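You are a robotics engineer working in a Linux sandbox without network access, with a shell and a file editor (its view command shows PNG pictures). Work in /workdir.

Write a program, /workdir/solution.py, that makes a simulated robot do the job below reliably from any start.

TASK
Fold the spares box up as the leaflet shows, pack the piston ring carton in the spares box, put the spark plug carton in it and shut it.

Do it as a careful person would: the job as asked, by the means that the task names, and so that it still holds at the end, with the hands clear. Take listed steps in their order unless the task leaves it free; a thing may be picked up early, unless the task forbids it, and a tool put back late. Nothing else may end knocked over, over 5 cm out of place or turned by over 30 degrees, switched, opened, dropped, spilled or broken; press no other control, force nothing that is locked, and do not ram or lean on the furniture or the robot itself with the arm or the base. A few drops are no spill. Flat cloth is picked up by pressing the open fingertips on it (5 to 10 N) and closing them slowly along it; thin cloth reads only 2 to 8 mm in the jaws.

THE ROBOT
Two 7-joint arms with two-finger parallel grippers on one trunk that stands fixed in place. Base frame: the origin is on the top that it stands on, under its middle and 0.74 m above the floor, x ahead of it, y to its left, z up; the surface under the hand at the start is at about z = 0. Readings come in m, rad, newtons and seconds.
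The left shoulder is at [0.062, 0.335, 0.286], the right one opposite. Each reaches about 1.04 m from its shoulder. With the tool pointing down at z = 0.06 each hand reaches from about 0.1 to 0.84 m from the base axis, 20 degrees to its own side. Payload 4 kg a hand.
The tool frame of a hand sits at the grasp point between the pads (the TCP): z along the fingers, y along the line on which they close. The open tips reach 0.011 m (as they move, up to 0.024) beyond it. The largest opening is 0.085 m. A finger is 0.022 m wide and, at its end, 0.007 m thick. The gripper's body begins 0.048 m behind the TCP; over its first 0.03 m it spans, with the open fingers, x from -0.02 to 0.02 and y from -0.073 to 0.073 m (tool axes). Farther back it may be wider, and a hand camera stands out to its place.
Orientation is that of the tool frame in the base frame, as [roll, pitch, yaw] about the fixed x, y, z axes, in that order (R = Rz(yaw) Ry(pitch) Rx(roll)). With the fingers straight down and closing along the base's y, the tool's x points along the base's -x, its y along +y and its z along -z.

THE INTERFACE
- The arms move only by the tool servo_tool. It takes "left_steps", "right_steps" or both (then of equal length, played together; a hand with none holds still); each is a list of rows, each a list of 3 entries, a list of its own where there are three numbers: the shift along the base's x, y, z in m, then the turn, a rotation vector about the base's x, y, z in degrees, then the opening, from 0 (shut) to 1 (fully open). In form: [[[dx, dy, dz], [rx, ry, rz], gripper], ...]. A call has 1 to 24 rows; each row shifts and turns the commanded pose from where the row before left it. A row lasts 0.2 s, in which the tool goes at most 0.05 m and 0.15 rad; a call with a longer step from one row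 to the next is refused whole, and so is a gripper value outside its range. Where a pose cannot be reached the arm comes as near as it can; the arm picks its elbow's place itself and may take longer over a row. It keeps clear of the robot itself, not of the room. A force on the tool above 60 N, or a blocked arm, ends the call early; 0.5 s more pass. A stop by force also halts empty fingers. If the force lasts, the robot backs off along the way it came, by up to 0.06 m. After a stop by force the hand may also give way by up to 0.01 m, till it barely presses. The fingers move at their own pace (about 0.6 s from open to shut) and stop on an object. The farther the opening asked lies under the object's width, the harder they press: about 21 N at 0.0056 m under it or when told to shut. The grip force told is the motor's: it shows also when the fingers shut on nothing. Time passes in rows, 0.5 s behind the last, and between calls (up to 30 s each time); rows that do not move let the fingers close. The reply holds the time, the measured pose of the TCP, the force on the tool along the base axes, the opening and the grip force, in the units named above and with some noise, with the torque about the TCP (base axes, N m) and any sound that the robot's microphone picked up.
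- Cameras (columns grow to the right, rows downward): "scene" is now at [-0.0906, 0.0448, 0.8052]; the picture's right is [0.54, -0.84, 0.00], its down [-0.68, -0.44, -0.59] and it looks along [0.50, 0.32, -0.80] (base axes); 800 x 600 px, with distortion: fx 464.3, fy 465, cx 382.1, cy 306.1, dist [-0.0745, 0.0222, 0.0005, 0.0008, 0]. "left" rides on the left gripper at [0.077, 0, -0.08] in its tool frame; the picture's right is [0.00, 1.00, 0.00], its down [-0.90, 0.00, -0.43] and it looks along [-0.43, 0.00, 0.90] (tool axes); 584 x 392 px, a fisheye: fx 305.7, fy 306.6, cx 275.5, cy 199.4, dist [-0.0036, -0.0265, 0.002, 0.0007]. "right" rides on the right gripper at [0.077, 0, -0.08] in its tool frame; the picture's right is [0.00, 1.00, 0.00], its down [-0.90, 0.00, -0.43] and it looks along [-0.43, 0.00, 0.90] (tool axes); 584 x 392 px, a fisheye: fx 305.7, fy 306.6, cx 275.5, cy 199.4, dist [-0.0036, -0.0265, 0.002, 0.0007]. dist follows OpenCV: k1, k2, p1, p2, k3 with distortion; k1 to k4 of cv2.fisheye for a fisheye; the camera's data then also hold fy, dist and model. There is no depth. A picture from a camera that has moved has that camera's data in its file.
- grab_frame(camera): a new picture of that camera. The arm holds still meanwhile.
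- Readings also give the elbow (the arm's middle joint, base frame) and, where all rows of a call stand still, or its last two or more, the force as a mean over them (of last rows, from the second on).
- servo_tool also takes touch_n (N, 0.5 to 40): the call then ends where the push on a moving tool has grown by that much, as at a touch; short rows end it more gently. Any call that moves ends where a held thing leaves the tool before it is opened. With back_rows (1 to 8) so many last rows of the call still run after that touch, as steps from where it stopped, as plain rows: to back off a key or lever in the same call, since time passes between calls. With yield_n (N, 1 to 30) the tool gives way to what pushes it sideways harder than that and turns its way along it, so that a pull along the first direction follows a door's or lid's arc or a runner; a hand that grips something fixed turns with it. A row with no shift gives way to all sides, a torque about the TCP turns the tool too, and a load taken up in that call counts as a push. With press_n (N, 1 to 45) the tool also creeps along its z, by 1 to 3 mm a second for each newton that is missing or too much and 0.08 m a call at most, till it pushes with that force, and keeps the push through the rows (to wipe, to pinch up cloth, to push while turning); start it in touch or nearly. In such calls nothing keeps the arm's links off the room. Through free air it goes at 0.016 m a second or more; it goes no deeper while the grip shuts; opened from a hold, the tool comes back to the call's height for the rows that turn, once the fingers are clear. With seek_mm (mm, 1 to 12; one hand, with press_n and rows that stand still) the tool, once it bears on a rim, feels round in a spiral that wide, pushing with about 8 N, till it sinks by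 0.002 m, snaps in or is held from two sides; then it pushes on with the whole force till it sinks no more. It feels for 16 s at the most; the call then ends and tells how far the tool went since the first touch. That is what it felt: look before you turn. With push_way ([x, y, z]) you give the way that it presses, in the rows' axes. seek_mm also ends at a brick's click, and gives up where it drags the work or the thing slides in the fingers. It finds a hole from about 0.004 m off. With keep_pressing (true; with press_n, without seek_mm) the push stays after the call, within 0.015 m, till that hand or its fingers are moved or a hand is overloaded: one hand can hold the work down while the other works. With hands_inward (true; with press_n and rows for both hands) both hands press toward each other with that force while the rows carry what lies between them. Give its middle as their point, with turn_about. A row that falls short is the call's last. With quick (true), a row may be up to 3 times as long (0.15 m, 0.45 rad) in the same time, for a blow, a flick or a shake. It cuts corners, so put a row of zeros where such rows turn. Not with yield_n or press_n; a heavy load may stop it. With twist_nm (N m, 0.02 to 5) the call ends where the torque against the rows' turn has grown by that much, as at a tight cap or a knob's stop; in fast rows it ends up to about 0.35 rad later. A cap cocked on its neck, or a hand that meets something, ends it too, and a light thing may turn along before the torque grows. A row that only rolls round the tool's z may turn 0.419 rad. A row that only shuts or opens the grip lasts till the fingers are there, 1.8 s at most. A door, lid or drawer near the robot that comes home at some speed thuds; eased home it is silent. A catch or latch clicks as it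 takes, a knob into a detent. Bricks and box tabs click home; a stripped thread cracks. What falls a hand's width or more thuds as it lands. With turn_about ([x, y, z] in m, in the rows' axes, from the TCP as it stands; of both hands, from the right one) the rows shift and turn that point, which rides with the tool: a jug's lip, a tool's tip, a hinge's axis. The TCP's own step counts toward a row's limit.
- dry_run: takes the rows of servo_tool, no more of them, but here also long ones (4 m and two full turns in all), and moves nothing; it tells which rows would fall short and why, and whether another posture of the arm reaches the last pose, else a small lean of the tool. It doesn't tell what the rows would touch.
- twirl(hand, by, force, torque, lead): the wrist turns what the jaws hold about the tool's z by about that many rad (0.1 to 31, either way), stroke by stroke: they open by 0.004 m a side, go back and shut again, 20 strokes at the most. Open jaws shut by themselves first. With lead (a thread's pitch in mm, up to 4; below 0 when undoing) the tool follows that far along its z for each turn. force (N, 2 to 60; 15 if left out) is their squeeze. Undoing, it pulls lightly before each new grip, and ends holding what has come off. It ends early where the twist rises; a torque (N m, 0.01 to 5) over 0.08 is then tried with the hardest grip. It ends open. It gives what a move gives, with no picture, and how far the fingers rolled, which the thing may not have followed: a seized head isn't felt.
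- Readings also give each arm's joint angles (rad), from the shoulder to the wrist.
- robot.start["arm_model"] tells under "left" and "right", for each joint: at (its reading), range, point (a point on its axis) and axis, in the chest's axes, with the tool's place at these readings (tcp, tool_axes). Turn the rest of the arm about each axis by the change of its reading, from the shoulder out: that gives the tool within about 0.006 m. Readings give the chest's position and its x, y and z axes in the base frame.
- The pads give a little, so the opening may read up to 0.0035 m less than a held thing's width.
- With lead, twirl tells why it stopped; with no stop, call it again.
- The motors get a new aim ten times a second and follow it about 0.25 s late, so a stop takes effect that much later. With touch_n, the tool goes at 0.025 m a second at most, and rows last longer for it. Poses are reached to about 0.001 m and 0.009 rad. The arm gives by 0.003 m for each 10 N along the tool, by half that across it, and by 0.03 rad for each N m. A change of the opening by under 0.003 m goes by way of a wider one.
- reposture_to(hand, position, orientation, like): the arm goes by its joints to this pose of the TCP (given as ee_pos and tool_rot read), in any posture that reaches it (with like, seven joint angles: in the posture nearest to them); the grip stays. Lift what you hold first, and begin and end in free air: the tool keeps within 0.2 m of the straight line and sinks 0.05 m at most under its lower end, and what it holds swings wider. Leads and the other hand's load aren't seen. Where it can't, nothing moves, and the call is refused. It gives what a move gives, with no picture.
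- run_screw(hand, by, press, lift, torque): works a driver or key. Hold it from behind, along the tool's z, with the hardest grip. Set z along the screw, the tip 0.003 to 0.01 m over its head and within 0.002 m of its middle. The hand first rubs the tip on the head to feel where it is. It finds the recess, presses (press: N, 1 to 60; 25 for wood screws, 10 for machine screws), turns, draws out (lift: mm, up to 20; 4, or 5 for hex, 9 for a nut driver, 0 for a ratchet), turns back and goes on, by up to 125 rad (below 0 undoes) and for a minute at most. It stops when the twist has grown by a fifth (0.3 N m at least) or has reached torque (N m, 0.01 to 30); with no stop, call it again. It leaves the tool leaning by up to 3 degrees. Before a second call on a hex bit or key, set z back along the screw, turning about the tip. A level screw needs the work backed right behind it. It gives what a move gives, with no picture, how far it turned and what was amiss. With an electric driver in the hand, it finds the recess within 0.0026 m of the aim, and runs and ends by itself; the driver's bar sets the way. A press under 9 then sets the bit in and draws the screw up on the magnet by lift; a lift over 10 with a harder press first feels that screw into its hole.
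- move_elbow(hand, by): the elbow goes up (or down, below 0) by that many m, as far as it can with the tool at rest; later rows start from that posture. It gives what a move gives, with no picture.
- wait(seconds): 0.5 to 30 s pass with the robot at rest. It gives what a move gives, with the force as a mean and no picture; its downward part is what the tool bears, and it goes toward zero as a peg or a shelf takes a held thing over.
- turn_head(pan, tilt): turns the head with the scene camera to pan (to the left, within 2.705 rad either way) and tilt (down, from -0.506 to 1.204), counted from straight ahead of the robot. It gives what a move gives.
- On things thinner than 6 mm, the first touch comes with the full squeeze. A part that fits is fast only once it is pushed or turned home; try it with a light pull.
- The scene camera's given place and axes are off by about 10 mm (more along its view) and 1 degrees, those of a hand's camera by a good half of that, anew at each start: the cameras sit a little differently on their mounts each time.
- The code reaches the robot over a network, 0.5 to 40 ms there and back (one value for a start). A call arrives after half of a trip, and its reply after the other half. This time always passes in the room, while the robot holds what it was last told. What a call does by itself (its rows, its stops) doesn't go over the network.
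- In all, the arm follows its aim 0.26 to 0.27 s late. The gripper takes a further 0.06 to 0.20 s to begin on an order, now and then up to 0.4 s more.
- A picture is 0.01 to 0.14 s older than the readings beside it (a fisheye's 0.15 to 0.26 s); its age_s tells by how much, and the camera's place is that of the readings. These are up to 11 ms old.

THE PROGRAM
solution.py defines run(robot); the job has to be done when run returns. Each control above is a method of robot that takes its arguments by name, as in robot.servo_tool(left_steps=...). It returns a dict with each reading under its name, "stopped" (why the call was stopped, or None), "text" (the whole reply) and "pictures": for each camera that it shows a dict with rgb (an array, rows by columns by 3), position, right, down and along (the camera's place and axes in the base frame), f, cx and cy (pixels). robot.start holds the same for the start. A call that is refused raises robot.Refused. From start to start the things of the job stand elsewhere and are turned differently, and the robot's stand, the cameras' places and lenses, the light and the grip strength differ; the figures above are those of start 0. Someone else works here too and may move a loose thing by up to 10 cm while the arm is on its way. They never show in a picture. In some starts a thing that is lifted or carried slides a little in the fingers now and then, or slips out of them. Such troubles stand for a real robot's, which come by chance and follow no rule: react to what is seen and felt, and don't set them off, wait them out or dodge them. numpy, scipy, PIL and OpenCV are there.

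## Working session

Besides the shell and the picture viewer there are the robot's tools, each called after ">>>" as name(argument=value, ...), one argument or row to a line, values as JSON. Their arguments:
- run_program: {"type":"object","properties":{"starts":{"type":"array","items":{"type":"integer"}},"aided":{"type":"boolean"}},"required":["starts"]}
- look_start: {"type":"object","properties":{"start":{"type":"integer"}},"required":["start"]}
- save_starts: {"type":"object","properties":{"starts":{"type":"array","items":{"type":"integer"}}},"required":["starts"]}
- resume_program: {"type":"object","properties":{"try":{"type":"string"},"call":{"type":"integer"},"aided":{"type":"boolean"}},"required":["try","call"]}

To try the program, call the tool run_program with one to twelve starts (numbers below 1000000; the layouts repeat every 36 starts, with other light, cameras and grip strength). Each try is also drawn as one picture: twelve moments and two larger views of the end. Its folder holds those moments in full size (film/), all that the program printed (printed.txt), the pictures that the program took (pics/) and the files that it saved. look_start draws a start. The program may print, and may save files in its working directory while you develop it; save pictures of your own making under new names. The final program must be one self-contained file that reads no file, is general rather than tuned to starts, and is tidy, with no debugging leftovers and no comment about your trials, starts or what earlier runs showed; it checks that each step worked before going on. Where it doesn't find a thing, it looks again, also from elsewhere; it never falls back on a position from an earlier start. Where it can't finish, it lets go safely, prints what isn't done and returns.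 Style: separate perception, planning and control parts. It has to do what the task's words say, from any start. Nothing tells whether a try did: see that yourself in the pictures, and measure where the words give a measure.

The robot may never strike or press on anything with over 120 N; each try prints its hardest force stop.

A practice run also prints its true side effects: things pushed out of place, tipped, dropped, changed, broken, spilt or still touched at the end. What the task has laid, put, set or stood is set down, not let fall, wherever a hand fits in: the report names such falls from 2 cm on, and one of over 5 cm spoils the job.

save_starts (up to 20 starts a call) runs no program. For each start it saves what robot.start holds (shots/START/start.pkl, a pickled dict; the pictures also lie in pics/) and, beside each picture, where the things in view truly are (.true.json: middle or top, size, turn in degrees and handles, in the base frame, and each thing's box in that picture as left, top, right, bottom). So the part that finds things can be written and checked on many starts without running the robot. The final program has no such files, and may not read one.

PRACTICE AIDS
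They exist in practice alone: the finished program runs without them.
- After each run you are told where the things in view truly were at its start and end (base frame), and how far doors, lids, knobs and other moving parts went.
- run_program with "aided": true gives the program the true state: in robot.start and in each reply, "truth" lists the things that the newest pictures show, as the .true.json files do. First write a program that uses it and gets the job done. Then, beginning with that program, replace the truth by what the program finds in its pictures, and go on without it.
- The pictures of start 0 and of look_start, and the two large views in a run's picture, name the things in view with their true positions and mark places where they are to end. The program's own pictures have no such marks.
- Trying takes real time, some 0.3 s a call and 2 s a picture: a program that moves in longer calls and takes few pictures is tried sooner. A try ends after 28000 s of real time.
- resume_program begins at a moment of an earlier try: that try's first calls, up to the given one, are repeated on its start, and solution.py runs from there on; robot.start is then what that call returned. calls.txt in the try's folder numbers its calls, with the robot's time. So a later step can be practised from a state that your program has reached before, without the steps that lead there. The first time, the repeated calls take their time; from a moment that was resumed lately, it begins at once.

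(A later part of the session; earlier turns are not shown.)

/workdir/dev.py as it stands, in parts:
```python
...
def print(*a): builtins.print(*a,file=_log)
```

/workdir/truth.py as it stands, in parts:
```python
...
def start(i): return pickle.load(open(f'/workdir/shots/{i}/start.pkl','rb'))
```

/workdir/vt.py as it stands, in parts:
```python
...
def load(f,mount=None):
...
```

```bash
cd /workdir && for s in 3 9 16 30; do grep -E "elbow" runs/048_start$s/log.txt | head -2 | cut -c1-250; head -5 runs/048_start$s/q.txt; done; python3 - <<'E'
import pickle,numpy as np
S=pickle.load(open('shots/0/start.pkl','rb'))
for h in('left','right'):
    m=S['arm_model'][h]; print(h,np.round(m['range'],2).tolist(),np.round(m['axis'],2).tolist(),np.round(m['point'],3).tolist())
E
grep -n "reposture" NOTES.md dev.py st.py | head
```

```text
4 9s find_blank/raise_elbow box(21,3,2d) left hand out of reach, approached as far as the arm can: row 1
5 10s find_blank/raise_elbow box(21,3,2d) right hand out of reach, approached as far as the arm can: row 1
2 finding the blank l -0.22 0.36 0.58 1.38 -0.20 1.46 -2.35 r 0.56 0.30 0.65 1.43 -0.18 1.47 0.69
3 finding the blank l -0.22 0.36 0.58 1.38 -0.20 1.46 -2.35 r 0.44 0.40 0.81 1.34 -0.29 1.52 0.35
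4 finding the blank l -0.22 0.36 0.58 1.38 -0.20 1.46 -2.35 r 0.44 0.40 0.81 1.34 -0.29 1.52 0.35
5 finding the blank l -0.22 0.36 0.58 1.38 -0.20 1.46 -2.35 r 0.32 0.37 0.61 1.33 -0.21 1.50 0.28
6 finding the blank l -0.60 0.19 0.46 1.91 -0.08 1.20 -0.68 r 0.32 0.37 0.61 1.33 -0.21 1.50 0.28
4 10s find_blank/raise_elbow box(4,17,0d) left hand out of reach, approached as far as the arm can: row 1
5 10s find_blank/raise_elbow box(4,17,0d) right hand out of reach, approached as far as the arm can: row 1
2 finding the blank l 0.55 0.10 0.97 1.76 -0.09 1.32 -2.71 r 0.06 0.35 0.30 1.32 -0.10 1.48 -0.60
3 finding the blank l 0.55 0.10 0.97 1.77 -0.09 1.32 -2.71 r 0.01 0.34 0.13 1.32 -0.04 1.48 0.11
4 finding the blank l 0.55 0.10 0.97 1.77 -0.09 1.32 -2.71 r 0.01 0.34 0.13 1.32 -0.04 1.48 0.11
5 finding the blank l 0.55 0.10 0.97 1.77 -0.09 1.32 -2.71 r 0.01 0.34 0.13 1.32 -0.04 1.48 0.11
6 finding the blank l 0.59 0.20 0.74 1.95 -0.12 1.22 -2.05 r 0.01 0.34 0.13 1.32 -0.04 1.48 0.11
4 10s find_blank/raise_elbow box(16,10,-1d) left hand out of reach, approached as far as the arm can: row 1
5 11s find_blank/raise_elbow box(16,10,-1d) right hand out of reach, approached as far as the arm can: row 1
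2 finding the blank l -0.35 0.25 0.38 1.47 -0.09 1.44 -2.41 r -0.06 0.35 0.11 1.31 -0.04 1.49 -0.67
3 finding the blank l -0.35 0.25 0.38 1.47 -0.09 1.44 -2.41 r -0.11 0.35 -0.06 1.32 0.02 1.48 0.06
4 finding the blank l -0.35 0.25 0.38 1.47 -0.09 1.44 -2.41 r -0.11 0.35 -0.06 1.32 0.02 1.48 0.06
5 finding the blank l -0.35 0.25 0.38 1.47 -0.09 1.44 -2.41 r -0.11 0.35 -0.06 1.32 0.02 1.48 0.06
6 finding the blank l -0.17 0.20 0.02 1.89 0.00 1.22 -1.23 r -0.11 0.35 -0.06 1.32 0.02 1.48 0.06
4 11s find_blank/raise_elbow box(1,-15,-2d) left hand out of reach, approached as far as the arm can: row 1
5 13s find_blank/raise_elbow box(1,-15,-2d) right hand out of reach, approached as far as the arm can: row 1
2 finding the blank l 0.00 0.45 0.68 1.48 -0.29 1.32 -2.44 r 0.59 0.26 0.42 1.46 -0.11 1.45 1.06
3 finding the blank l 0.00 0.45 0.68 1.48 -0.29 1.32 -2.44 r 0.39 0.39 0.73 1.34 -0.25 1.51 0.31
4 finding the blank l -0.10 0.42 0.51 1.48 -0.21 1.30 -2.51 r 0.39 0.39 0.73 1.34 -0.25 1.51 0.31
5 finding the blank l -0.10 0.42 0.51 1.48 -0.21 1.30 -2.51 r 0.24 0.36 0.48 1.33 -0.16 1.49 0.22
6 finding the blank l -0.17 0.20 0.14 1.87 -0.03 1.11 -0.94 r 0.24 0.36 0.48 1.33 -0.16 1.49 0.22
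left [[-3.05, 3.05], [-2.2, 2.2], [-3.05, 3.05], [0.03, 2.53], [-3.05, 3.05], [-2.04, 2.04], [-3.05, 3.05]] [[0.0, 0.0, -1.0], [0.35, 0.94, 0.0], [0.22, -0.08, 0.97], [-0.55, 0.81, 0.2], [0.76, 0.58, -0.29], [-0.61, 0.79, -0.0], [0.0, 0.0, -1.0]] [[0.06, 0.33, -0.128], [0.062, 0.335, 0.0], [0.111, 0.324, 0.204], [0.162, 0.301, 0.407], [0.324, 0.417, 0.345], [0.404, 0.479, 0.314], [0.404, 0.479, 0.147]]
right [[-3.05, 3.05], [-2.2, 2.2], [-3.05, 3.05], [0.03, 2.53], [-3.05, 3.05], [-2.04, 2.04], [-3.05, 3.05]] [[0.0, 0.0, 1.0], [-0.27, 0.96, 0.0], [-0.47, -0.13, -0.87], [0.46, 0.8, -0.37], [-0.81, 0.56, 0.19], [0.57, 0.82, -0.0], [0.0, 0.0, 1.0]] [[0.06, -0.33, -0.128], [0.062, -0.335, 0.0], [0.161, -0.314, 0.184], [0.262, -0.281, 0.366], [0.434, -0.391, 0.323], [0.52, -0.45, 0.303], [0.52, -0.45, 0.135]]
```

```bash
cd /workdir && sed -n '/^== the far ears/,/^== the front wall/p' runs/048_start22/log.txt | cut -c1-170 | grep -vE "press/shift|meet_edge" | head -48; for s in 3 9 16 30; do echo $s; grep -E "fold_front/roll_front|heard" runs/048_start$s/log.txt | sed -n '2,4p;8,11p' | cut -c1-150; done
```

```text
== the far ears 286s fs=86 ffe=89 fbe=91 ns=86 nfe=92 nbe=90
133 284s fly/fly l(-40,-17,75) 
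134 287s hold_down/lower l(-40,-18,17) 
137 293s fly/fly r(200,-17,49) 
138 0s fold_front/confirm v138_left.pkl
  FIT confirm err(0.2,1.1,0.5d) ag0.89/56
144 302s fold_front/curl_front r(163,-17,55) 
145 304s fold_front/curl_front r(204,-17,12) 
151 313s fold_front/curl_front r(115,-18,80) wt=3 iw=-2 
152 316s fold_front/curl_front r(204,-19,30) 
153 320s fold_front/roll_front r(175,-18,27) 
154 325s fold_front/roll_front r(41,-16,69) F(5,-2,4) 
155 329s fold_front/roll_front r(61,-18,57) w49 nbe=88 
156 332s fold_front/roll_front r(55,-18,9.1) w37 
157 334s fold_front/roll_front r(58,-17,8.5) w28 
158 335s fold_front/roll_front r(63,-17,8.7) w18 
159 336s fold_front/roll_front r(67,-17,9.2) w3 
160 338s fold_front/roll_front r(67,-17,8.0) F(0,-3,4) w3 
161 339s fold_front/roll_front r(68,-18,7.3) w30 
162 340s roll_front/shift r(68,-19,76) w30 
163 342s fold_front/click_tabs r(66,-18,63) 
164 344s fold_front/click_tabs r(65,-18,50) 
165 344s click_tabs/shift r(66,-18,79) 
166 346s fold_front/click_tabs r(66,-47,64) 
167 348s fold_front/click_tabs r(65,-45,53) F(-0,2,3) ns=88 
168 349s click_tabs/shift r(65,-46,79) ns=86 
169 353s fold_front/click_tabs r(66,48,63) 
170 355s fold_front/click_tabs r(65,47,51) F(0,-2,3) 
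171 356s click_tabs/shift r(66,47,78) 
  SETBACK the tabs did not click home
172 358s withdraw/shift r(66,39,120) 
173 360s withdraw/shift l(-65,-14,111) 
174 364s fly/fly r(346,-128,151) 
175 367s fly/fly l(1.6,-20,185) 
176 0s inspect v176_left.pkl
  SEE 1  err(-0.1,0.5,0.7d) ag0.93 fw=0/0(0.95) wt=1/3(0.96) iw=0/-2(0.96)
177 372s fly/fly l(-40,-16,74) 
178 375s hold_down/lower l(-40,-17,18) 
181 380s fly/fly r(200,-18,49) 
182 0s fold_front/confirm v182_left.pkl
  FIT confirm err(0.1,1.4,0.5d) ag0.88/57
188 389s fold_front/curl_front r(168,-19,58) F(4,-2,1) fw=20 wt=20 iw=11 
189 391s fold_front/curl_front r(205,-19,13) fw=3 wt=5 iw=0 
195 401s fold_front/curl_front r(115,-18,81) fw=60 wt=17 iw=9 
196 404s fold_front/curl_front r(204,-19,31) fw=26 wt=7 iw=1 
197 408s fold_front/roll_front r(177,-18,27) F(2,1,1) 
198 413s fold_front/roll_front r(41,-17,71) F(6,-1,7) fw=91 wt=55 iw=11 ffe=99 nfe=98 
199 417s fold_front/roll_front r(59,-19,59) F(-1,1,3) w49 wt=70 ffe=94 nfe=94 
3
169 358s fold_front/roll_front r(43,-17,68) F(5,-1,4) fw=91 wt=57 iw=11 ffe=101 nfe=98 
170 362s fold_front/roll_front r(61,-18,59) F(-1,0,3) w49 wt=70 ffe=92 nfe=96 
171 364s fold_front/roll_front r(55,-18,8.7) F(-3,0,1) w38 wt=98 iw=48 fs=91 ns=91 nfe=92 
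175 371s fold_front/roll_front r(69,-18,9.1) F(-1,-4,9) w10 
176 372s fold_front/roll_front r(69,-19,5.7) w30 wt=76 iw=103 
179 377s fold_front/click_tabs r(66,-18,56) F(-1,-4,10) wt=81 iw=98 heard: click, click
9
151 318s fold_front/roll_front r(40,-16,71) F(5,0,4) box(-2,1,0d) fw=91 wt=55 iw=11 ffe=95 nfe=95 
152 322s fold_front/roll_front r(59,-17,59) F(-1,0,3) w48 box(-2,1,0d) fw=89 wt=71 ffe=92 nfe=93 
153 325s fold_front/roll_front r(53,-17,11) F(-1,-0,3) w38 box(-2,1,0d) fw=91 wt=98 iw=46 fs=91 ns=91 
157 331s fold_front/roll_front r(67,-17,10) F(-1,-5,10) w10 
158 333s fold_front/roll_front r(67,-16,7.0) w31 wt=77 iw=102 
161 337s fold_front/click_tabs r(65,-15,56) F(-0,-0,6) wt=81 iw=98 heard: click, click
16
150 317s fold_front/roll_front r(42,-17,67) F(5,-0,5) box(-0,-2,-1d) fw=91 wt=60 iw=10 ffe=94 nfe=93 
151 321s fold_front/roll_front r(60,-19,58) F(-0,1,3) w48 box(-0,-2,-1d) wt=72 
152 324s fold_front/roll_front r(54,-20,5.3) F(-4,2,1) w40 box(0,-2,-1d) fw=88 wt=91 iw=50 fs=90 ffe=90 ns=90 nfe=90 
156 330s fold_front/roll_front r(69,-18,6.4) F(3,-5,3) w9 
157 331s fold_front/roll_front r(68,-18,5.3) w30 wt=75 iw=104 
160 336s fold_front/click_tabs r(66,-18,56) F(1,-5,10) wt=81 iw=98 heard: click, click
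30
168 352s fold_front/roll_front r(43,-18,67) F(4,-1,4) fw=91 wt=59 iw=10 ffe=95 nfe=95 
169 356s fold_front/roll_front r(61,-18,58) F(0,-0,3) w49 wt=70 
170 359s fold_front/roll_front r(56,-18,6.0) F(-3,1,1) w38 wt=98 iw=50 fs=91 ffe=92 ns=91 nfe=92 
174 366s fold_front/roll_front r(69,-18,7.0) F(-3,-6,8) w9 
175 367s fold_front/roll_front r(70,-17,4.8) w30 wt=77 iw=102 
178 371s fold_front/click_tabs r(67,-16,56) F(-0,-3,10) wt=81 iw=98 heard: click, click
```

```bash
cd /workdir && grep -E "^(13[5-9]|14[0-9]|15[01]|18[3-8]) " runs/048_start22/log.txt | cut -c1-150; grep -E "^(153|154|155) " runs/048_start22/q.txt; grep -E "^15[345]" runs/048_start22/calls.txt | cut -c1-300; for s in 3 9 16 30; do grep -E "curl_front/meet_edge|meet_edge/shift r\(1[89]" runs/048_start$s/log.txt | head -5 | cut -d' ' -f4-5 | tr '\n' ' '; echo; done
```

```text
135 289s press/shift l(-40,-17,4.7) F(-1,-2,15) 
136 290s press/shift l(-40,-17,4.5) F(-3,-1,24) 
137 293s fly/fly r(200,-17,49) 
138 0s fold_front/confirm v138_left.pkl
139 294s curl_front/meet_edge r(196,-17,6.5) 
140 295s curl_front/meet_edge r(196,-17,0.0) 
141 297s meet_edge/shift r(190,-17,0.8) F(5,-1,0) 
142 298s meet_edge/shift r(190,-17,0.8) F(7,-1,1) 
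143 299s meet_edge/shift r(190,-17,0.8) F(9,-0,1) 
144 302s fold_front/curl_front r(163,-17,55) 
145 304s fold_front/curl_front r(204,-17,12) 
146 304s curl_front/meet_edge r(196,-17,7.7) 
147 306s curl_front/meet_edge r(196,-18,-0.1) 
148 308s meet_edge/shift r(190,-18,0.1) F(5,-1,0) 
149 309s meet_edge/shift r(190,-18,0.2) F(6,0,-0) 
150 310s meet_edge/shift r(190,-18,0.2) F(7,-1,0) 
151 313s fold_front/curl_front r(115,-18,80) wt=3 iw=-2 
183 381s curl_front/meet_edge r(196,-17,7.7) 
184 383s curl_front/meet_edge r(195,-19,0.1) 
185 384s meet_edge/shift r(189,-19,0.9) F(4,-0,-0) 
186 386s meet_edge/shift r(189,-19,0.8) F(8,-2,0) 
187 387s meet_edge/shift r(189,-19,1.0) F(9,-1,0) 
188 389s fold_front/curl_front r(168,-19,58) F(4,-2,1) fw=20 wt=20 iw=11 
153 the front wall l 0.05 0.59 0.25 2.33 -1.19 0.34 -0.88 r 0.78 1.06 -0.02 0.94 0.02 1.00 -0.02
154 the front wall l 0.02 0.59 0.23 2.33 -1.21 0.35 -0.84 r 0.98 1.05 0.00 0.83 0.02 1.11 -0.21
155 the front wall l 0.05 0.59 0.25 2.33 -1.19 0.34 -0.88 r 0.83 1.05 -0.10 0.91 -0.07 1.03 -0.08
153 319.7 s servo_tool
154 325.1 s servo_tool
155 328.8 s servo_tool
r(196,-18,5.5)  r(196,-18,0.1)  r(190,-18,0.2) F(4,0,2) r(190,-18,0.2) F(8,1,2) r(190,-18,0.2) F(8,-0,2) 
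r(195,-19,6.6)  r(195,-17,0.1)  r(188,-18,-0.1) F(4,-2,2) r(188,-18,0.0) F(8,-1,1) r(188,-18,0.0) F(9,-1,1) 
r(196,-18,5.7) box(0,-2,-1d) r(196,-18,-0.2) F(0,-1,2) r(189,-18,0.0) F(5,0,2) r(189,-18,0.1) F(8,0,2) r(189,-18,0.1) F(9,0,2) 
r(196,-18,6.3)  r(196,-17,0.2) F(-0,-1,2) r(189,-17,0.1) F(5,-1,4) r(189,-17,0.2) F(8,-0,3) r(189,-17,0.2) F(8,0,3) 
```

```bash
cd /workdir; ls; wc -l src/*.py; cat build.sh; cat harness.py; cat sm.sh; cat ed.py
```

```text
__pycache__
build.sh
cam.py
core.py
dev.py
ed.py
exp_front.py
harness.py
kin.py
lay.py
lg.sh
log.sh
mont.py
mounts.pkl
pics
runs
shots
show.sh
sm.sh
solution.py
src
src_045
st.py
start0
t1.py
t2.py
t3.py
t4.py
t5.py
t6.py
t7.py
truth.py
v
vt.py
   99 src/a_head.py
   95 src/b_model.py
  330 src/c_perc.py
  199 src/d_control.py
  165 src/e_plan.py
  370 src/f_skills.py
  120 src/f_watch.py
  107 src/g_job.py
 1485 total
#!/bin/bash
cd /workdir; cat src/a_head.py src/b_model.py src/c_perc.py src/d_control.py src/e_plan.py src/f_watch.py src/f_skills.py src/g_job.py > core.py; python3 -c "import core"
"dev harness: logging proxy + truth stubs"
import sys, inspect, pickle, time, os, glob, traceback, copy
import numpy as np
import core
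from core import *
NAMES={'far side':'right side','near side':'left side','far front ear':'right front ear','far back ear':'right back ear','near front ear':'left front ear','near back ear':'left back ear',
 'front wall':'front wall','wall top':'wall top','inner wall':'inner wall','back wall':'back wall','lid':'lid','flap':'lid flap','far wing':'right lid wing','near wing':'left lid wing'}
SHORT={'far side':'fs','near side':'ns','far front ear':'ffe','far back ear':'fbe','near front ear':'nfe','near back ear':'nbe','front wall':'fw','wall top':'wt','inner wall':'iw','back wall':'bw','lid':'lid','flap':'fl','far wing':'fwi','near wing':'nwi'}
def true_box(T,fresh,hint=-45):
    b=T['spares box']; yaw=wrap(b['yaw']-90-hint,180)+hint; R=rot_z(yaw)[:2,:2]
    P={'right side':(0,.0864),'left side':(0,-.0864),'front wall':(.0715,0),'back wall':(-.0716,0),'lid':None}
    E=[np.array(b['centre'][:2])]
    for n,p in P.items():
        if p and 'spares box '+n in fresh and 'spares box' in fresh: E.append(np.array(T['spares box '+n]['pivot'][:2])-R@p)
    ang={k:0. for k in PANELS}
    for k,n in NAMES.items():
        if 'spares box '+n in T: ang[k]=T['spares box '+n]['now']
    return Box(Frame(np.mean(E,0),yaw),ang)
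class Proxy:
    def __init__(s,robot):
        s._r=robot; s.start=robot.start; s.T={}; s.fresh=set(); s.n=0; s.job=None; s.log=open('log.txt','a',buffering=1); s.last={}; s.stage=''; s.pics=0; s.seen={}
        s.see(robot.start)
    def see(s,r):
        s.fresh=set()
        for t in r.get('truth',[]): s.T[t['name']]=t; s.fresh.add(t['name'])
    def truth(s): return true_box(s.T,s.fresh) if 'spares box' in s.T else None
    def say(s,*a): print(*a,file=s.log)
    def __getattr__(s,name):
        f=getattr(s._r,name)
        def call(**kw):
            r=f(**kw); s.n+=1; s.see(r)
            try: s.note(name,kw,r)
            except Exception: s.say(traceback.format_exc())
            return r
        return call
    def note(s,name,kw,r):
        fr=sys._getframe(2); st=[]
        while fr:
            if fr.f_code.co_filename.endswith('core.py'): st.append(fr.f_code.co_name)
            fr=fr.f_back
        st=[x for x in st[::-1] if x not in('do','<lambda>','run','move','<listcomp>','<genexpr>','attempt','fold','shoot','look')]
        tb=s.truth(); box=s.job.watch.box if s.job and s.job.watch.box else tb
        o=f"{s.n} {r.get('time_s',0):.0f}s {'/'.join(st[-2:])}"
        if name=='grab_frame':
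            s.pics+=1; f=f"v{s.n:03d}_{kw['camera']}.pkl"
            pickle.dump(dict(pic=r['pictures'][kw['camera']],hand=kw['camera'],stage=s.stage,stack=st,reading={k:v for k,v in r.items() if k!='pictures'},
                truth=tb and (tb.frame.origin,tb.frame.yaw,tb.angles),belief=box and (box.frame.origin,box.frame.yaw,box.angles),T=copy.deepcopy(s.T),mount=s.job.watch.mount,spheres=np.vstack([hand_spheres(s.job.arms.measured(h),h==kw['camera']) for h in SHOULDERS])),open(f,'wb')); o+=' '+f
        hands=[h for h in SHOULDERS if h+'_steps' in kw] or ([h for h in SHOULDERS if np.linalg.norm(r[h+'_force'])>2] if name=='wait' else [])
        for h in hands:
            R=Rotation.from_euler('xyz',r[h+'_tool_rot']).as_matrix(); tip=np.array(r[h+'_ee_pos'])+R[:,2]*tip_reach(r[h+'_width'])
            F=np.array(r.get(h+'_mean force',r[h+'_force'])); fm=box.frame if box else Frame((0,0),0)
            o+=f" {h[0]}({','.join('%.0f'%x if abs(x)>10 else '%.1f'%x for x in fm.local(tip)*1000)})"
            if np.linalg.norm(F)>1.8: o+=f" F({','.join('%.0f'%x for x in F@fm.R)})"
            if r[h+'_width']>0.0008: o+=f" w{r[h+'_width']*1000:.0f}"
        if tb and 'spares box' in s.fresh:
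            if box:
                e=box.frame.local(tb.frame.origin)*1000; y=wrap(tb.frame.yaw-box.frame.yaw)
                if np.abs(e).max()>1.5 or abs(y)>1: o+=f" box({e[0]:.0f},{e[1]:.0f},{y:.0f}d)"
            if s.T['spares box']['tilt']>1: o+=f" tilt{s.T['spares box']['tilt']}"
        if tb:
            for k,a in tb.angles.items():
                if k in SHORT and abs(a-s.last.get(k,0))>=1.5: o+=f" {SHORT[k]}={a:.0f}"; s.last[k]=a
        extra=[l for l in r['text'].split('\n') if not l.startswith(('time_s','left_','right_','chest','head','left joints','right joints'))]
        if name!='grab_frame': o+=' '+' '.join(extra)[:200]
        s.say(o)
        if name!='grab_frame':
            with open('q.txt','a') as fq: print(s.n,s.stage,*[h[0]+' '+' '.join('%.2f'%x for x in r[h+'_joint angles']) for h in SHOULDERS],file=fq)
        for n,t in s.T.items():
            if 'carton' in n and n in s.fresh:
                c=np.array(t['centre']); old=s.seen.get(n)
                if old is not None and np.linalg.norm(c-old)>0.004 and not {'bring','set_down'}&set(st): s.say('   moved',n,np.round(old,3),np.round(c,3),t['yaw'],'tilt',t.get('tilt'))
                s.seen[n]=c
def summary(p):
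    tb=p.truth()
    if tb: p.say('==',p.stage,'%.0fs'%(time.time()-p.t0),' '.join(f"{SHORT[k]}={a:.0f}" for k,a in tb.angles.items() if k in SHORT and abs(a)>1.5))
def spy(p):
    def e(b):
        t=p.truth()
        if not t: return ''
        d=t.frame.local(b.frame.origin)*1000; return 'err(%.1f,%.1f,%.1fd)'%(d[0],d[1],wrap(b.frame.yaw-t.frame.yaw))
    rec=core.recognise
    def recognise(views,box,panels):
        n=p.searches; b=rec(views,box,panels); t=p.truth()
        p.say('  SEE',len(views),'search'*(p.searches-n),*(('NONE',) if b is None else (e(b),'ag%.2f'%agreement(views,b),*[f"{SHORT[k]}={b.angles[k]:.0f}/{t.angles[k] if t else 0:.0f}({agreement(views,b,[k]):.2f})" for k in panels])))
        return b
    core.recognise=recognise; p.searches=0
    for nm in('search_box','search_folds'):
        def mk(f):
            def g(*a): p.searches+=1; return f(*a)
            return g
        setattr(core,nm,mk(getattr(core,nm)))
    fit=core.fit_box
    def fit_box(views,box,*a,**k):
        b=fit(views,box,*a,**k); who=sys._getframe(1).f_code.co_name
        if who in('confirm','measure_blank'): p.say('  FIT',who,e(b),*['ag%.2f/%d'%(agreement([v],b),len(Outline(v,b).panel)) for v in views])
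        return b
    core.fit_box=fit_box
    sc=core.search_carton
    def search_carton(view,c):
        pl,score=sc(view,c); t=p.T.get(c.name); st=[f.function for f in inspect.stack(0)]
        if t:
            d=norm(pl.origin[:2]-t['centre'][:2])*1000
            if 'hover_over' in st and 'find_cartons' not in st or score>CARTON_SEEN and d>12: p.say('  CARTON',c.name[:6],'%.2f'%score,'off %.0f %.0fd'%(d,wrap(pl.yaw-t['yaw'],180)))
        return pl,score
    core.search_carton=search_carton
    init=core.Setback.__init__
    def told(s,*a): init(s,*a); p.say('  SETBACK',*a)
    core.Setback.__init__=told
def go(robot,until=None,hook=None):
    p=Proxy(robot); job=p.job=core.Job(p); p.t0=time.time(); first=0; saved={}; spy(p)
    key=lambda r:np.r_[r['time_s']/100,r['left_ee_pos'],r['right_ee_pos'],r['left_joint angles'],r['right_joint angles']]
    if robot.start['time_s']>0:
        best=min(((np.abs(S['key']-key(robot.start)).max(),f,S) for f in glob.glob('/workdir/runs/*/stages.pkl') for S in pickle.load(open(f,'rb')).values()),key=lambda x:x[0])
        S=best[2]; p.say('resumed',best[:2],S['next']); first=S['next']; p.n=S['n']; p.T={**S['T'],**p.T}
        job.arms.aim=S['aim']; job.arms.clicks=S['clicks']; job.watch.__dict__.update(S['watch'])
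    try:
        for i,(name,step) in enumerate(job.stages()):
            if i<first: continue
            p.stage=name
            if hook: hook(name,job,p)
            step(); summary(p)
            saved[i]=copy.deepcopy(dict(key=key(job.arms.reading),next=i+1,n=p.n,T=p.T,aim=job.arms.aim,clicks=job.arms.clicks,
                watch={k:v for k,v in job.watch.__dict__.items() if k not in('arms','robot')}))
            pickle.dump(saved,open('stages.pkl','wb'))
            if name==until: break
    except Exception:
        p.say('FAILED',p.stage,traceback.format_exc()[-700:]); summary(p)
#!/bin/bash
# summary of the last run call (or run number $1)
cd /workdir; n=${1:-$(ls runs | tail -1 | cut -c1-3)}
for d in runs/${n}_*; do echo "## $d"; grep -E "^==" $d/log.txt | tail -1; grep -E "stopped in|short by|SETBACK|moved|search|NONE" $d/log.txt | grep -vE "changed by as much|left the tool" | cut -c1-200; grep -A14 FAILED $d/log.txt | grep -E "FAILED|Setback|Error|Unfin" | cut -c1-150; done
def sub(f,a,b):
    f='/workdir/'+f; s=open(f).read(); assert s.count(a)==1,(f,a,s.count(a)); open(f,'w').write(s.replace(a,b))
```

```bash
cd /workdir; cat src/a_head.py src/b_model.py src/d_control.py
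```

```text
"""Fold the spares box up from its flat blank, pack the two cartons in it and shut it.

Lengths are in metres, angles in degrees.  The box has a frame of its own: u points from the lid
to the front wall, v to the left of u, z up.  The "far" parts lie at +v, the "near" ones at -v.
"""
import re
from collections import namedtuple
from contextlib import suppress
from functools import partial
from itertools import product

import cv2
import numpy as np
from scipy.spatial.transform import Rotation

# ============================================================================= geometry

UP = np.array([0.0, 0.0, 1.0])
LEFT, RIGHT = "left", "right"


class Setback(Exception):
    """A step did not go as planned; it may be tried again after a new look."""


class Unfinished(Exception):
    """The job cannot be brought to its end."""


def vec(*values):
    return np.array(values, float)


def norm(v):
    return float(np.linalg.norm(v))


def unit(vectors):
    return vectors / (np.linalg.norm(vectors, axis=-1, keepdims=True) + 1e-12)


def dot(a, b):
    return (a * b).sum(axis=-1)


def turned(axis, angle):
    return cv2.Rodrigues(np.radians(angle) * np.asarray(axis, float))[0]


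def rot_x(angle):
    return turned((1, 0, 0), angle)


def rot_y(angle):
    return turned((0, 1, 0), angle)


def rot_z(angle):
    return turned(UP, angle)


def heading(azimuth):
    return vec(np.cos(np.radians(azimuth)), np.sin(np.radians(azimuth)), 0)


def azimuth_of(v):
    return float(np.degrees(np.arctan2(v[1], v[0])))


def wrap(angle, period=360):
    return (angle + period / 2) % period - period / 2


def slope(way, angle):
    """The level direction `way`, raised by `angle`."""
    return way * np.cos(np.radians(angle)) + UP * np.sin(np.radians(angle))


class Frame:
    """A place and heading on the table."""

    def __init__(self, xy, yaw):
        self.origin = vec(xy[0], xy[1], 0)
        self.yaw = float(yaw)
        self.R = rot_z(yaw)

    def world(self, points):
        return self.origin + np.asarray(points, float) @ self.R.T

    def local(self, points):
        return (np.asarray(points, float) - self.origin) @ self.R

    def moved(self, du=0.0, dv=0.0, turn=0.0):
        return Frame(self.world((du, dv, 0)), self.yaw + turn)

    def near(self, other, distance, angle):
        return norm(self.origin - other.origin) < distance and abs(wrap(self.yaw - other.yaw)) < angle


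# ============================================================================= the things of the job

CARD = 0.003                                    # thickness; the creases lie half-way up
FRONT, BACK, SIDE = 0.0715, -0.0716, 0.0865     # where the walls' creases lie
WALL, WALL_TOP, INNER_WALL, LID, FLAP, WING = 0.051, 0.0069, 0.0493, 0.1332, 0.0433, 0.0435
LID_SIDE = 0.082
RIM = 0.054                                     # height of the folded walls

Panel = namedtuple("Panel", "parent crease outward outline")
Carton = namedtuple("Carton", "name size tint berth")


def draw_blank():
    """The die-cut blank: each panel with its parent, a point of its crease and its outline."""
    def panel(parent, crease, outward, outline):
        corners = np.array(outline, float) / 1000
        if cv2.contourArea(corners.astype(np.float32), oriented=True) < 0:
            corners = corners[::-1]
        return Panel(parent, vec(*crease, CARD / 2), heading(outward), corners)

    def both_sides(half):
        return half + [(u, -v) for u, v in reversed(half)]

    panels = {
        "base": panel(None, (0, 0), 0, both_sides([(-71.6, 86.5), (71.5, 86.5)])),
        "front wall": panel("base", (FRONT, 0), 0, both_sides([(71.5, 88), (122.5, 88)])),
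        "wall top": panel("front wall", (0.1225, 0), 0, both_sides([(122.5, 82), (129.4, 82)])),
        "inner wall": panel("wall top", (0.1294, 0), 0, both_sides(
            [(129.4, 82), (178.7, 82), (178.7, 63), (181.5, 63), (181.5, 30), (178.7, 30)])),
        "back wall": panel("base", (BACK, 0), 180, both_sides([(-71.6, 86.8), (-122.5, 86.8)])),
        "lid": panel("back wall", (-0.1225, 0), 180, both_sides([(-122.5, 82), (-255.7, 82)])),
        "flap": panel("lid", (-0.2557, 0), 180, both_sides([(-255.7, 77.5), (-299, 66)])),
    }
    for side, s in (("far", 1), ("near", -1)):
        panels[f"{side} side"] = panel(
            "base", (0, s * SIDE), s * 90,
            [(-68.3, s * 86.5), (68.3, s * 86.5), (68.3, s * 137.5), (-68.3, s * 137.5)])
        for end, f in (("front", 1), ("back", -1)):
            ear = [(68.3, 89.8), (127.6 + f, 89.8), (127.6 + f, 124.4), (109.4, 135.5), (68.3, 135.5)]
            panels[f"{side} {end} ear"] = panel(
                f"{side} side", (f * 0.0683, 0), 90 - 90 * f, [(f * u, s * v) for u, v in ear])
        wing = [(-125, 82), (-132, 94.5), (-146, 108.6), (-174, 125.5), (-231, 125.5), (-248.5, 82)]
        panels[f"{side} wing"] = panel("lid", (0, s * LID_SIDE), s * 90, [(u, s * v) for u, v in wing])
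    return panels


PANELS = draw_blank()
CARTONS = (Carton("piston ring carton", (0.070, 0.050, 0.018), (-1, 0, 1), (-0.004, 0.024)),
           Carton("spark plug carton", (0.088, 0.024, 0.022), (0, 1, -1), (-0.004, -0.037)))


def leading_panels(names):
    """Those of the panels that do not hang on another one of them."""
    return [name for name in names if PANELS[name].parent not in names]


class Box:
    """Where the box lies and how far each of its panels is folded."""

    def __init__(self, frame, angles=None):
        self.frame = frame
        self.angles = dict.fromkeys(PANELS, 0.0) if angles is None else dict(angles)

    def changed(self, frame=None, angles=()):
        return Box(frame or self.frame, {**self.angles, **dict(angles)})

    def placements(self):
        """For each panel the turn and shift that take it from the drawing into the base frame."""
        placed = {}
        for name, panel in PANELS.items():
            if panel.parent is None:
                placed[name] = self.frame.R, self.frame.origin
                continue
            R, t = placed[panel.parent]
            fold = turned(np.cross(panel.outward, UP), self.angles[name])
            placed[name] = R @ fold, t + R @ (panel.crease - fold @ panel.crease)
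        return placed

    def polygons(self):
        return [np.insert(PANELS[name].outline, 2, CARD, axis=1) @ R.T + t
                for name, (R, t) in self.placements().items()]

    def rim_points(self):
        """Points all along the outlines of the panels."""
        return np.vstack([corners + share * (np.roll(corners, 1, axis=0) - corners)
                          for corners in self.polygons() for share in (0, 0.25, 0.5, 0.75)])

    def height(self):
        return float(self.rim_points()[:, 2].max())


def footprint(place, length, width):
    return place.world([(a * length / 2, b * width / 2, 0) for a, b in ((1, 1), (-1, 1), (-1, -1), (1, -1))])


# ============================================================================= control

Pose = namedtuple("Pose", "p R opening")        # of a TCP in the base frame; the opening in metres

FULL_OPENING = 0.085
FINGER_WIDTH, FINGER_END = 0.022, 0.007
TOOL_DOWN = np.diag([-1.0, 1.0, -1.0])
SHOULDERS = {LEFT: vec(0.062, 0.335, 0.286), RIGHT: vec(0.062, -0.335, 0.286)}
UPPER_ARM, FOREARM, WRIST_TO_TCP = 0.421, 0.314, 0.31


def tip_reach(opening):
    """How far the fingertips stand out beyond the TCP."""
    return float(np.interp(opening / FULL_OPENING, (0.25, 0.5, 0.75, 0.9, 1),
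                           (0.0239, 0.022, 0.018, 0.0142, 0.0108)))


def attitude(camera, toward=0, lean=0):
    """Fingers down, the camera's side at azimuth `camera`, the hand leaning toward an azimuth."""
    return rot_z(toward) @ rot_y(lean) @ rot_z(camera + 180 - toward) @ TOOL_DOWN


def tip_pose(frame, point, R, opening=0.0):
    """The middle between the fingertips at `point`; point and attitude are given in `frame`."""
    R = frame.R @ R
    return Pose(frame.world(point) - R[:, 2] * tip_reach(opening), R, opening)


def tip_corners(R, across=(-FINGER_END, FINGER_END)):
    return np.array([R @ (x, y, 0) for x in (-FINGER_WIDTH / 2, FINGER_WIDTH / 2) for y in across])


def leading(corners, way):
    """The corner, or the middle of the edge, that comes first along `way`."""
    ahead = corners @ way
    weights = np.exp((ahead - ahead.max()) / 0.0015)
    point = weights @ corners / weights.sum()
    return point + way * (ahead.max() - point @ way)


def touch_pose(frame, point, R, way):
    """Shut fingers that meet `point` with whatever corner comes first along `way`."""
    return tip_pose(frame, np.asarray(point) - leading(tip_corners(R), way), R)


def wrist_of(pose):
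    return pose.p - WRIST_TO_TCP * pose.R[:, 2]


def wrist_distance(hand, pose):
    return norm(wrist_of(pose) - SHOULDERS[hand])


def upper_arm_rise(hand, pose):
    """The slope of the upper arm when the elbow stands as high as it can."""
    reach = wrist_of(pose) - SHOULDERS[hand]
    spread = (UPPER_ARM ** 2 + reach @ reach - FOREARM ** 2) / (2 * UPPER_ARM * norm(reach))
    return float(np.degrees(np.arcsin(reach[2] / norm(reach)) + np.arccos(min(spread, 1))))


def blend(start, end, share):
    turn = Rotation.from_matrix(end.R @ start.R.T).as_rotvec()
    return Pose(start.p + (end.p - start.p) * share,
                Rotation.from_rotvec(turn * share).as_matrix() @ start.R,
                start.opening + (end.opening - start.opening) * share)


class Arms:
    """Moves the hands along paths of poses and keeps what they last felt and heard."""

    def __init__(self, robot):
        self.robot = robot
        self.reading = robot.start
        self.clicks = 0
        self.aim = {hand: self.measured(hand) for hand in SHOULDERS}

    def measured(self, hand):
        return Pose(np.array(self.reading[f"{hand}_ee_pos"], float),
                    Rotation.from_euler("xyz", self.reading[f"{hand}_tool_rot"]).as_matrix(),
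                    min(FULL_OPENING, max(0.0, self.reading[f"{hand}_width"])))

    def tip(self, hand):
        pose = self.measured(hand)
        return pose.p + pose.R[:, 2] * tip_reach(pose.opening)

    def force(self, hand):
        return np.array(self.reading.get(f"{hand}_mean force", self.reading[f"{hand}_force"]), float)

    def wait(self, seconds):
        self._take(self.robot.wait(seconds=seconds))

    def raise_elbow(self, hand):
        self._take(self.robot.move_elbow(hand=hand, by=0.2))

    def _take(self, reading):
        self.reading = reading
        for heard in re.findall(r"heard:(.*)", reading["text"]):
            self.clicks += heard.count("click")

    def _rows(self, hand, path, step):
        rows, last = [], self.aim[hand]
        for pose in path:
            turn = Rotation.from_matrix(pose.R @ last.R.T).magnitude()
            count = max(1, int(np.ceil(max(norm(pose.p - last.p) / step, turn / 0.13) - 1e-6)))
            rows += [blend(last, pose, (k + 1) / count) for k in range(count)]
            last = pose
        return rows

    def move(self, hand, path, step=0.04, rest=0, touch=None):
        """Follow `path` at `step` a row, then keep still for `rest` rows.

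        With `touch` (N) the move ends at a contact, and tells whether there was one.
        """
        rows = self._rows(hand, path, step) + [path[-1]] * rest
        while rows:
            part, steps, last = rows[:24], [], self.aim[hand]
            for pose in part:
                turn = Rotation.from_matrix(pose.R @ last.R.T).as_rotvec(degrees=True)
                steps.append([(pose.p - last.p).tolist(), turn.tolist(),
                              float(np.clip(pose.opening / FULL_OPENING, 0, 1))])
                last = pose
            options = {"touch_n": touch} if touch else {}
            self._take(self.robot.servo_tool(**{f"{hand}_steps": steps}, **options))
            text, here = self.reading["text"], self.measured(hand)
            if not self.reading["stopped"] and "short by" not in text:
                self.aim[hand], rows = last, rows[24:]
                continue
            row = re.search(r"stopped in row (\d+)", text)
            done = min(int(row.group(1)), len(part)) if row else len(part)
            self.aim[hand] = here._replace(opening=part[done - 1].opening)
            if "left the tool" in text:
                rows = rows[done:]
            elif touch and "now lies on the row" in text:
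                return True
            else:
                raise Setback(f"the {hand} hand was stopped or fell short")
        return False

    def shift(self, hand, by, **options):
        return self.move(hand, [self.aim[hand]._replace(p=self.aim[hand].p + by)], **options)

    def set_opening(self, hand, opening, rest=3):
        self.move(hand, [self.aim[hand]._replace(opening=opening)], rest=rest)

    def _swing(self, hand, start, end):
        """Poses from `start` to `end` that never turn the camera's side through the shoulder."""
        def split(pose, near):
            axis = np.cross(-UP, pose.R[:, 2])
            lean = axis / (norm(axis) + 1e-12) * np.arctan2(norm(axis), -pose.R[2, 2])
            camera = azimuth_of((Rotation.from_rotvec(-lean).as_matrix() @ pose.R)[:, 0])
            free = azimuth_of(wrist_of(pose) - SHOULDERS[hand]) + near
            return lean, free + wrap(camera - free)

        twist = np.degrees(self.reading[f"{hand}_joint angles"][6])
        lean0, camera0 = split(start, -twist if hand == LEFT else twist)
        lean1, camera1 = split(end, 0)
        count = int(max(norm(end.p - start.p) / 0.035, abs(camera1 - camera0) / 30)) + 1
        return [blend(start, end, k)._replace(
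            R=Rotation.from_rotvec(lean0 + (lean1 - lean0) * k).as_matrix()
            @ attitude(camera0 + (camera1 - camera0) * k)) for k in np.linspace(0, 1, count + 1)]

    def fly(self, hand, pose, clearance):
        """Through free air: up, across with the tips above `clearance(place)`, and down to `pose`."""
        def raised(q):
            tip = q.p + q.R[:, 2] * tip_reach(q.opening)
            return q._replace(p=q.p + UP * max(0, clearance(tip) - tip[2]))

        across = self._swing(hand, raised(self.aim[hand]), raised(pose))
        self.move(hand, [raised(q) for q in across] + [pose], rest=2)
        # Each stop in free air tells something of the arm's steady offset from its aim.
        self.aim[hand] = pose._replace(p=pose.p + 0.4 * (self.measured(hand).p - pose.p))

    def lower(self, hand, pose):
        """Go down to `pose` slowly, feeling for anything that has come in the way."""
        if self.move(hand, [pose], step=0.005, rest=1, touch=6):
            raise Setback(f"something is in the {hand} hand's way")

    def withdraw(self):
        """Let go of the card and take both hands out of the work, the less loaded one first."""
        for hand in sorted(SHOULDERS, key=lambda hand: norm(self.force(hand))):
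            with suppress(Setback):
                if self.measured(hand).opening > self.aim[hand].opening + 0.001:
                    self.set_opening(hand, self.measured(hand).opening + 0.015)
                along = self.aim[hand].R[:, 2]
                self.shift(hand, along * min(0, self.tip(hand)[2] - 0.12) / -along[2], step=0.015)

    def press(self, hand, newtons):
        """From just above the flat card, bear straight down on it."""
        lowest = self.tip(hand)[2] + tip_corners(self.aim[hand].R)[:, 2].min()
        self.shift(hand, UP * (CARD - newtons / 4500 - lowest), step=0.005, rest=2)
        for _ in range(5):
            missing = UP * newtons - self.force(hand)
            if abs(missing[2]) < 3.5 and norm(missing[:2]) < 3.5:
                return
            self.shift(hand, -missing / (3000, 3000, 2200), step=0.005, rest=2)
        if self.force(hand)[2] < 0.6 * newtons:
            raise Setback("the box could not be held down")
```

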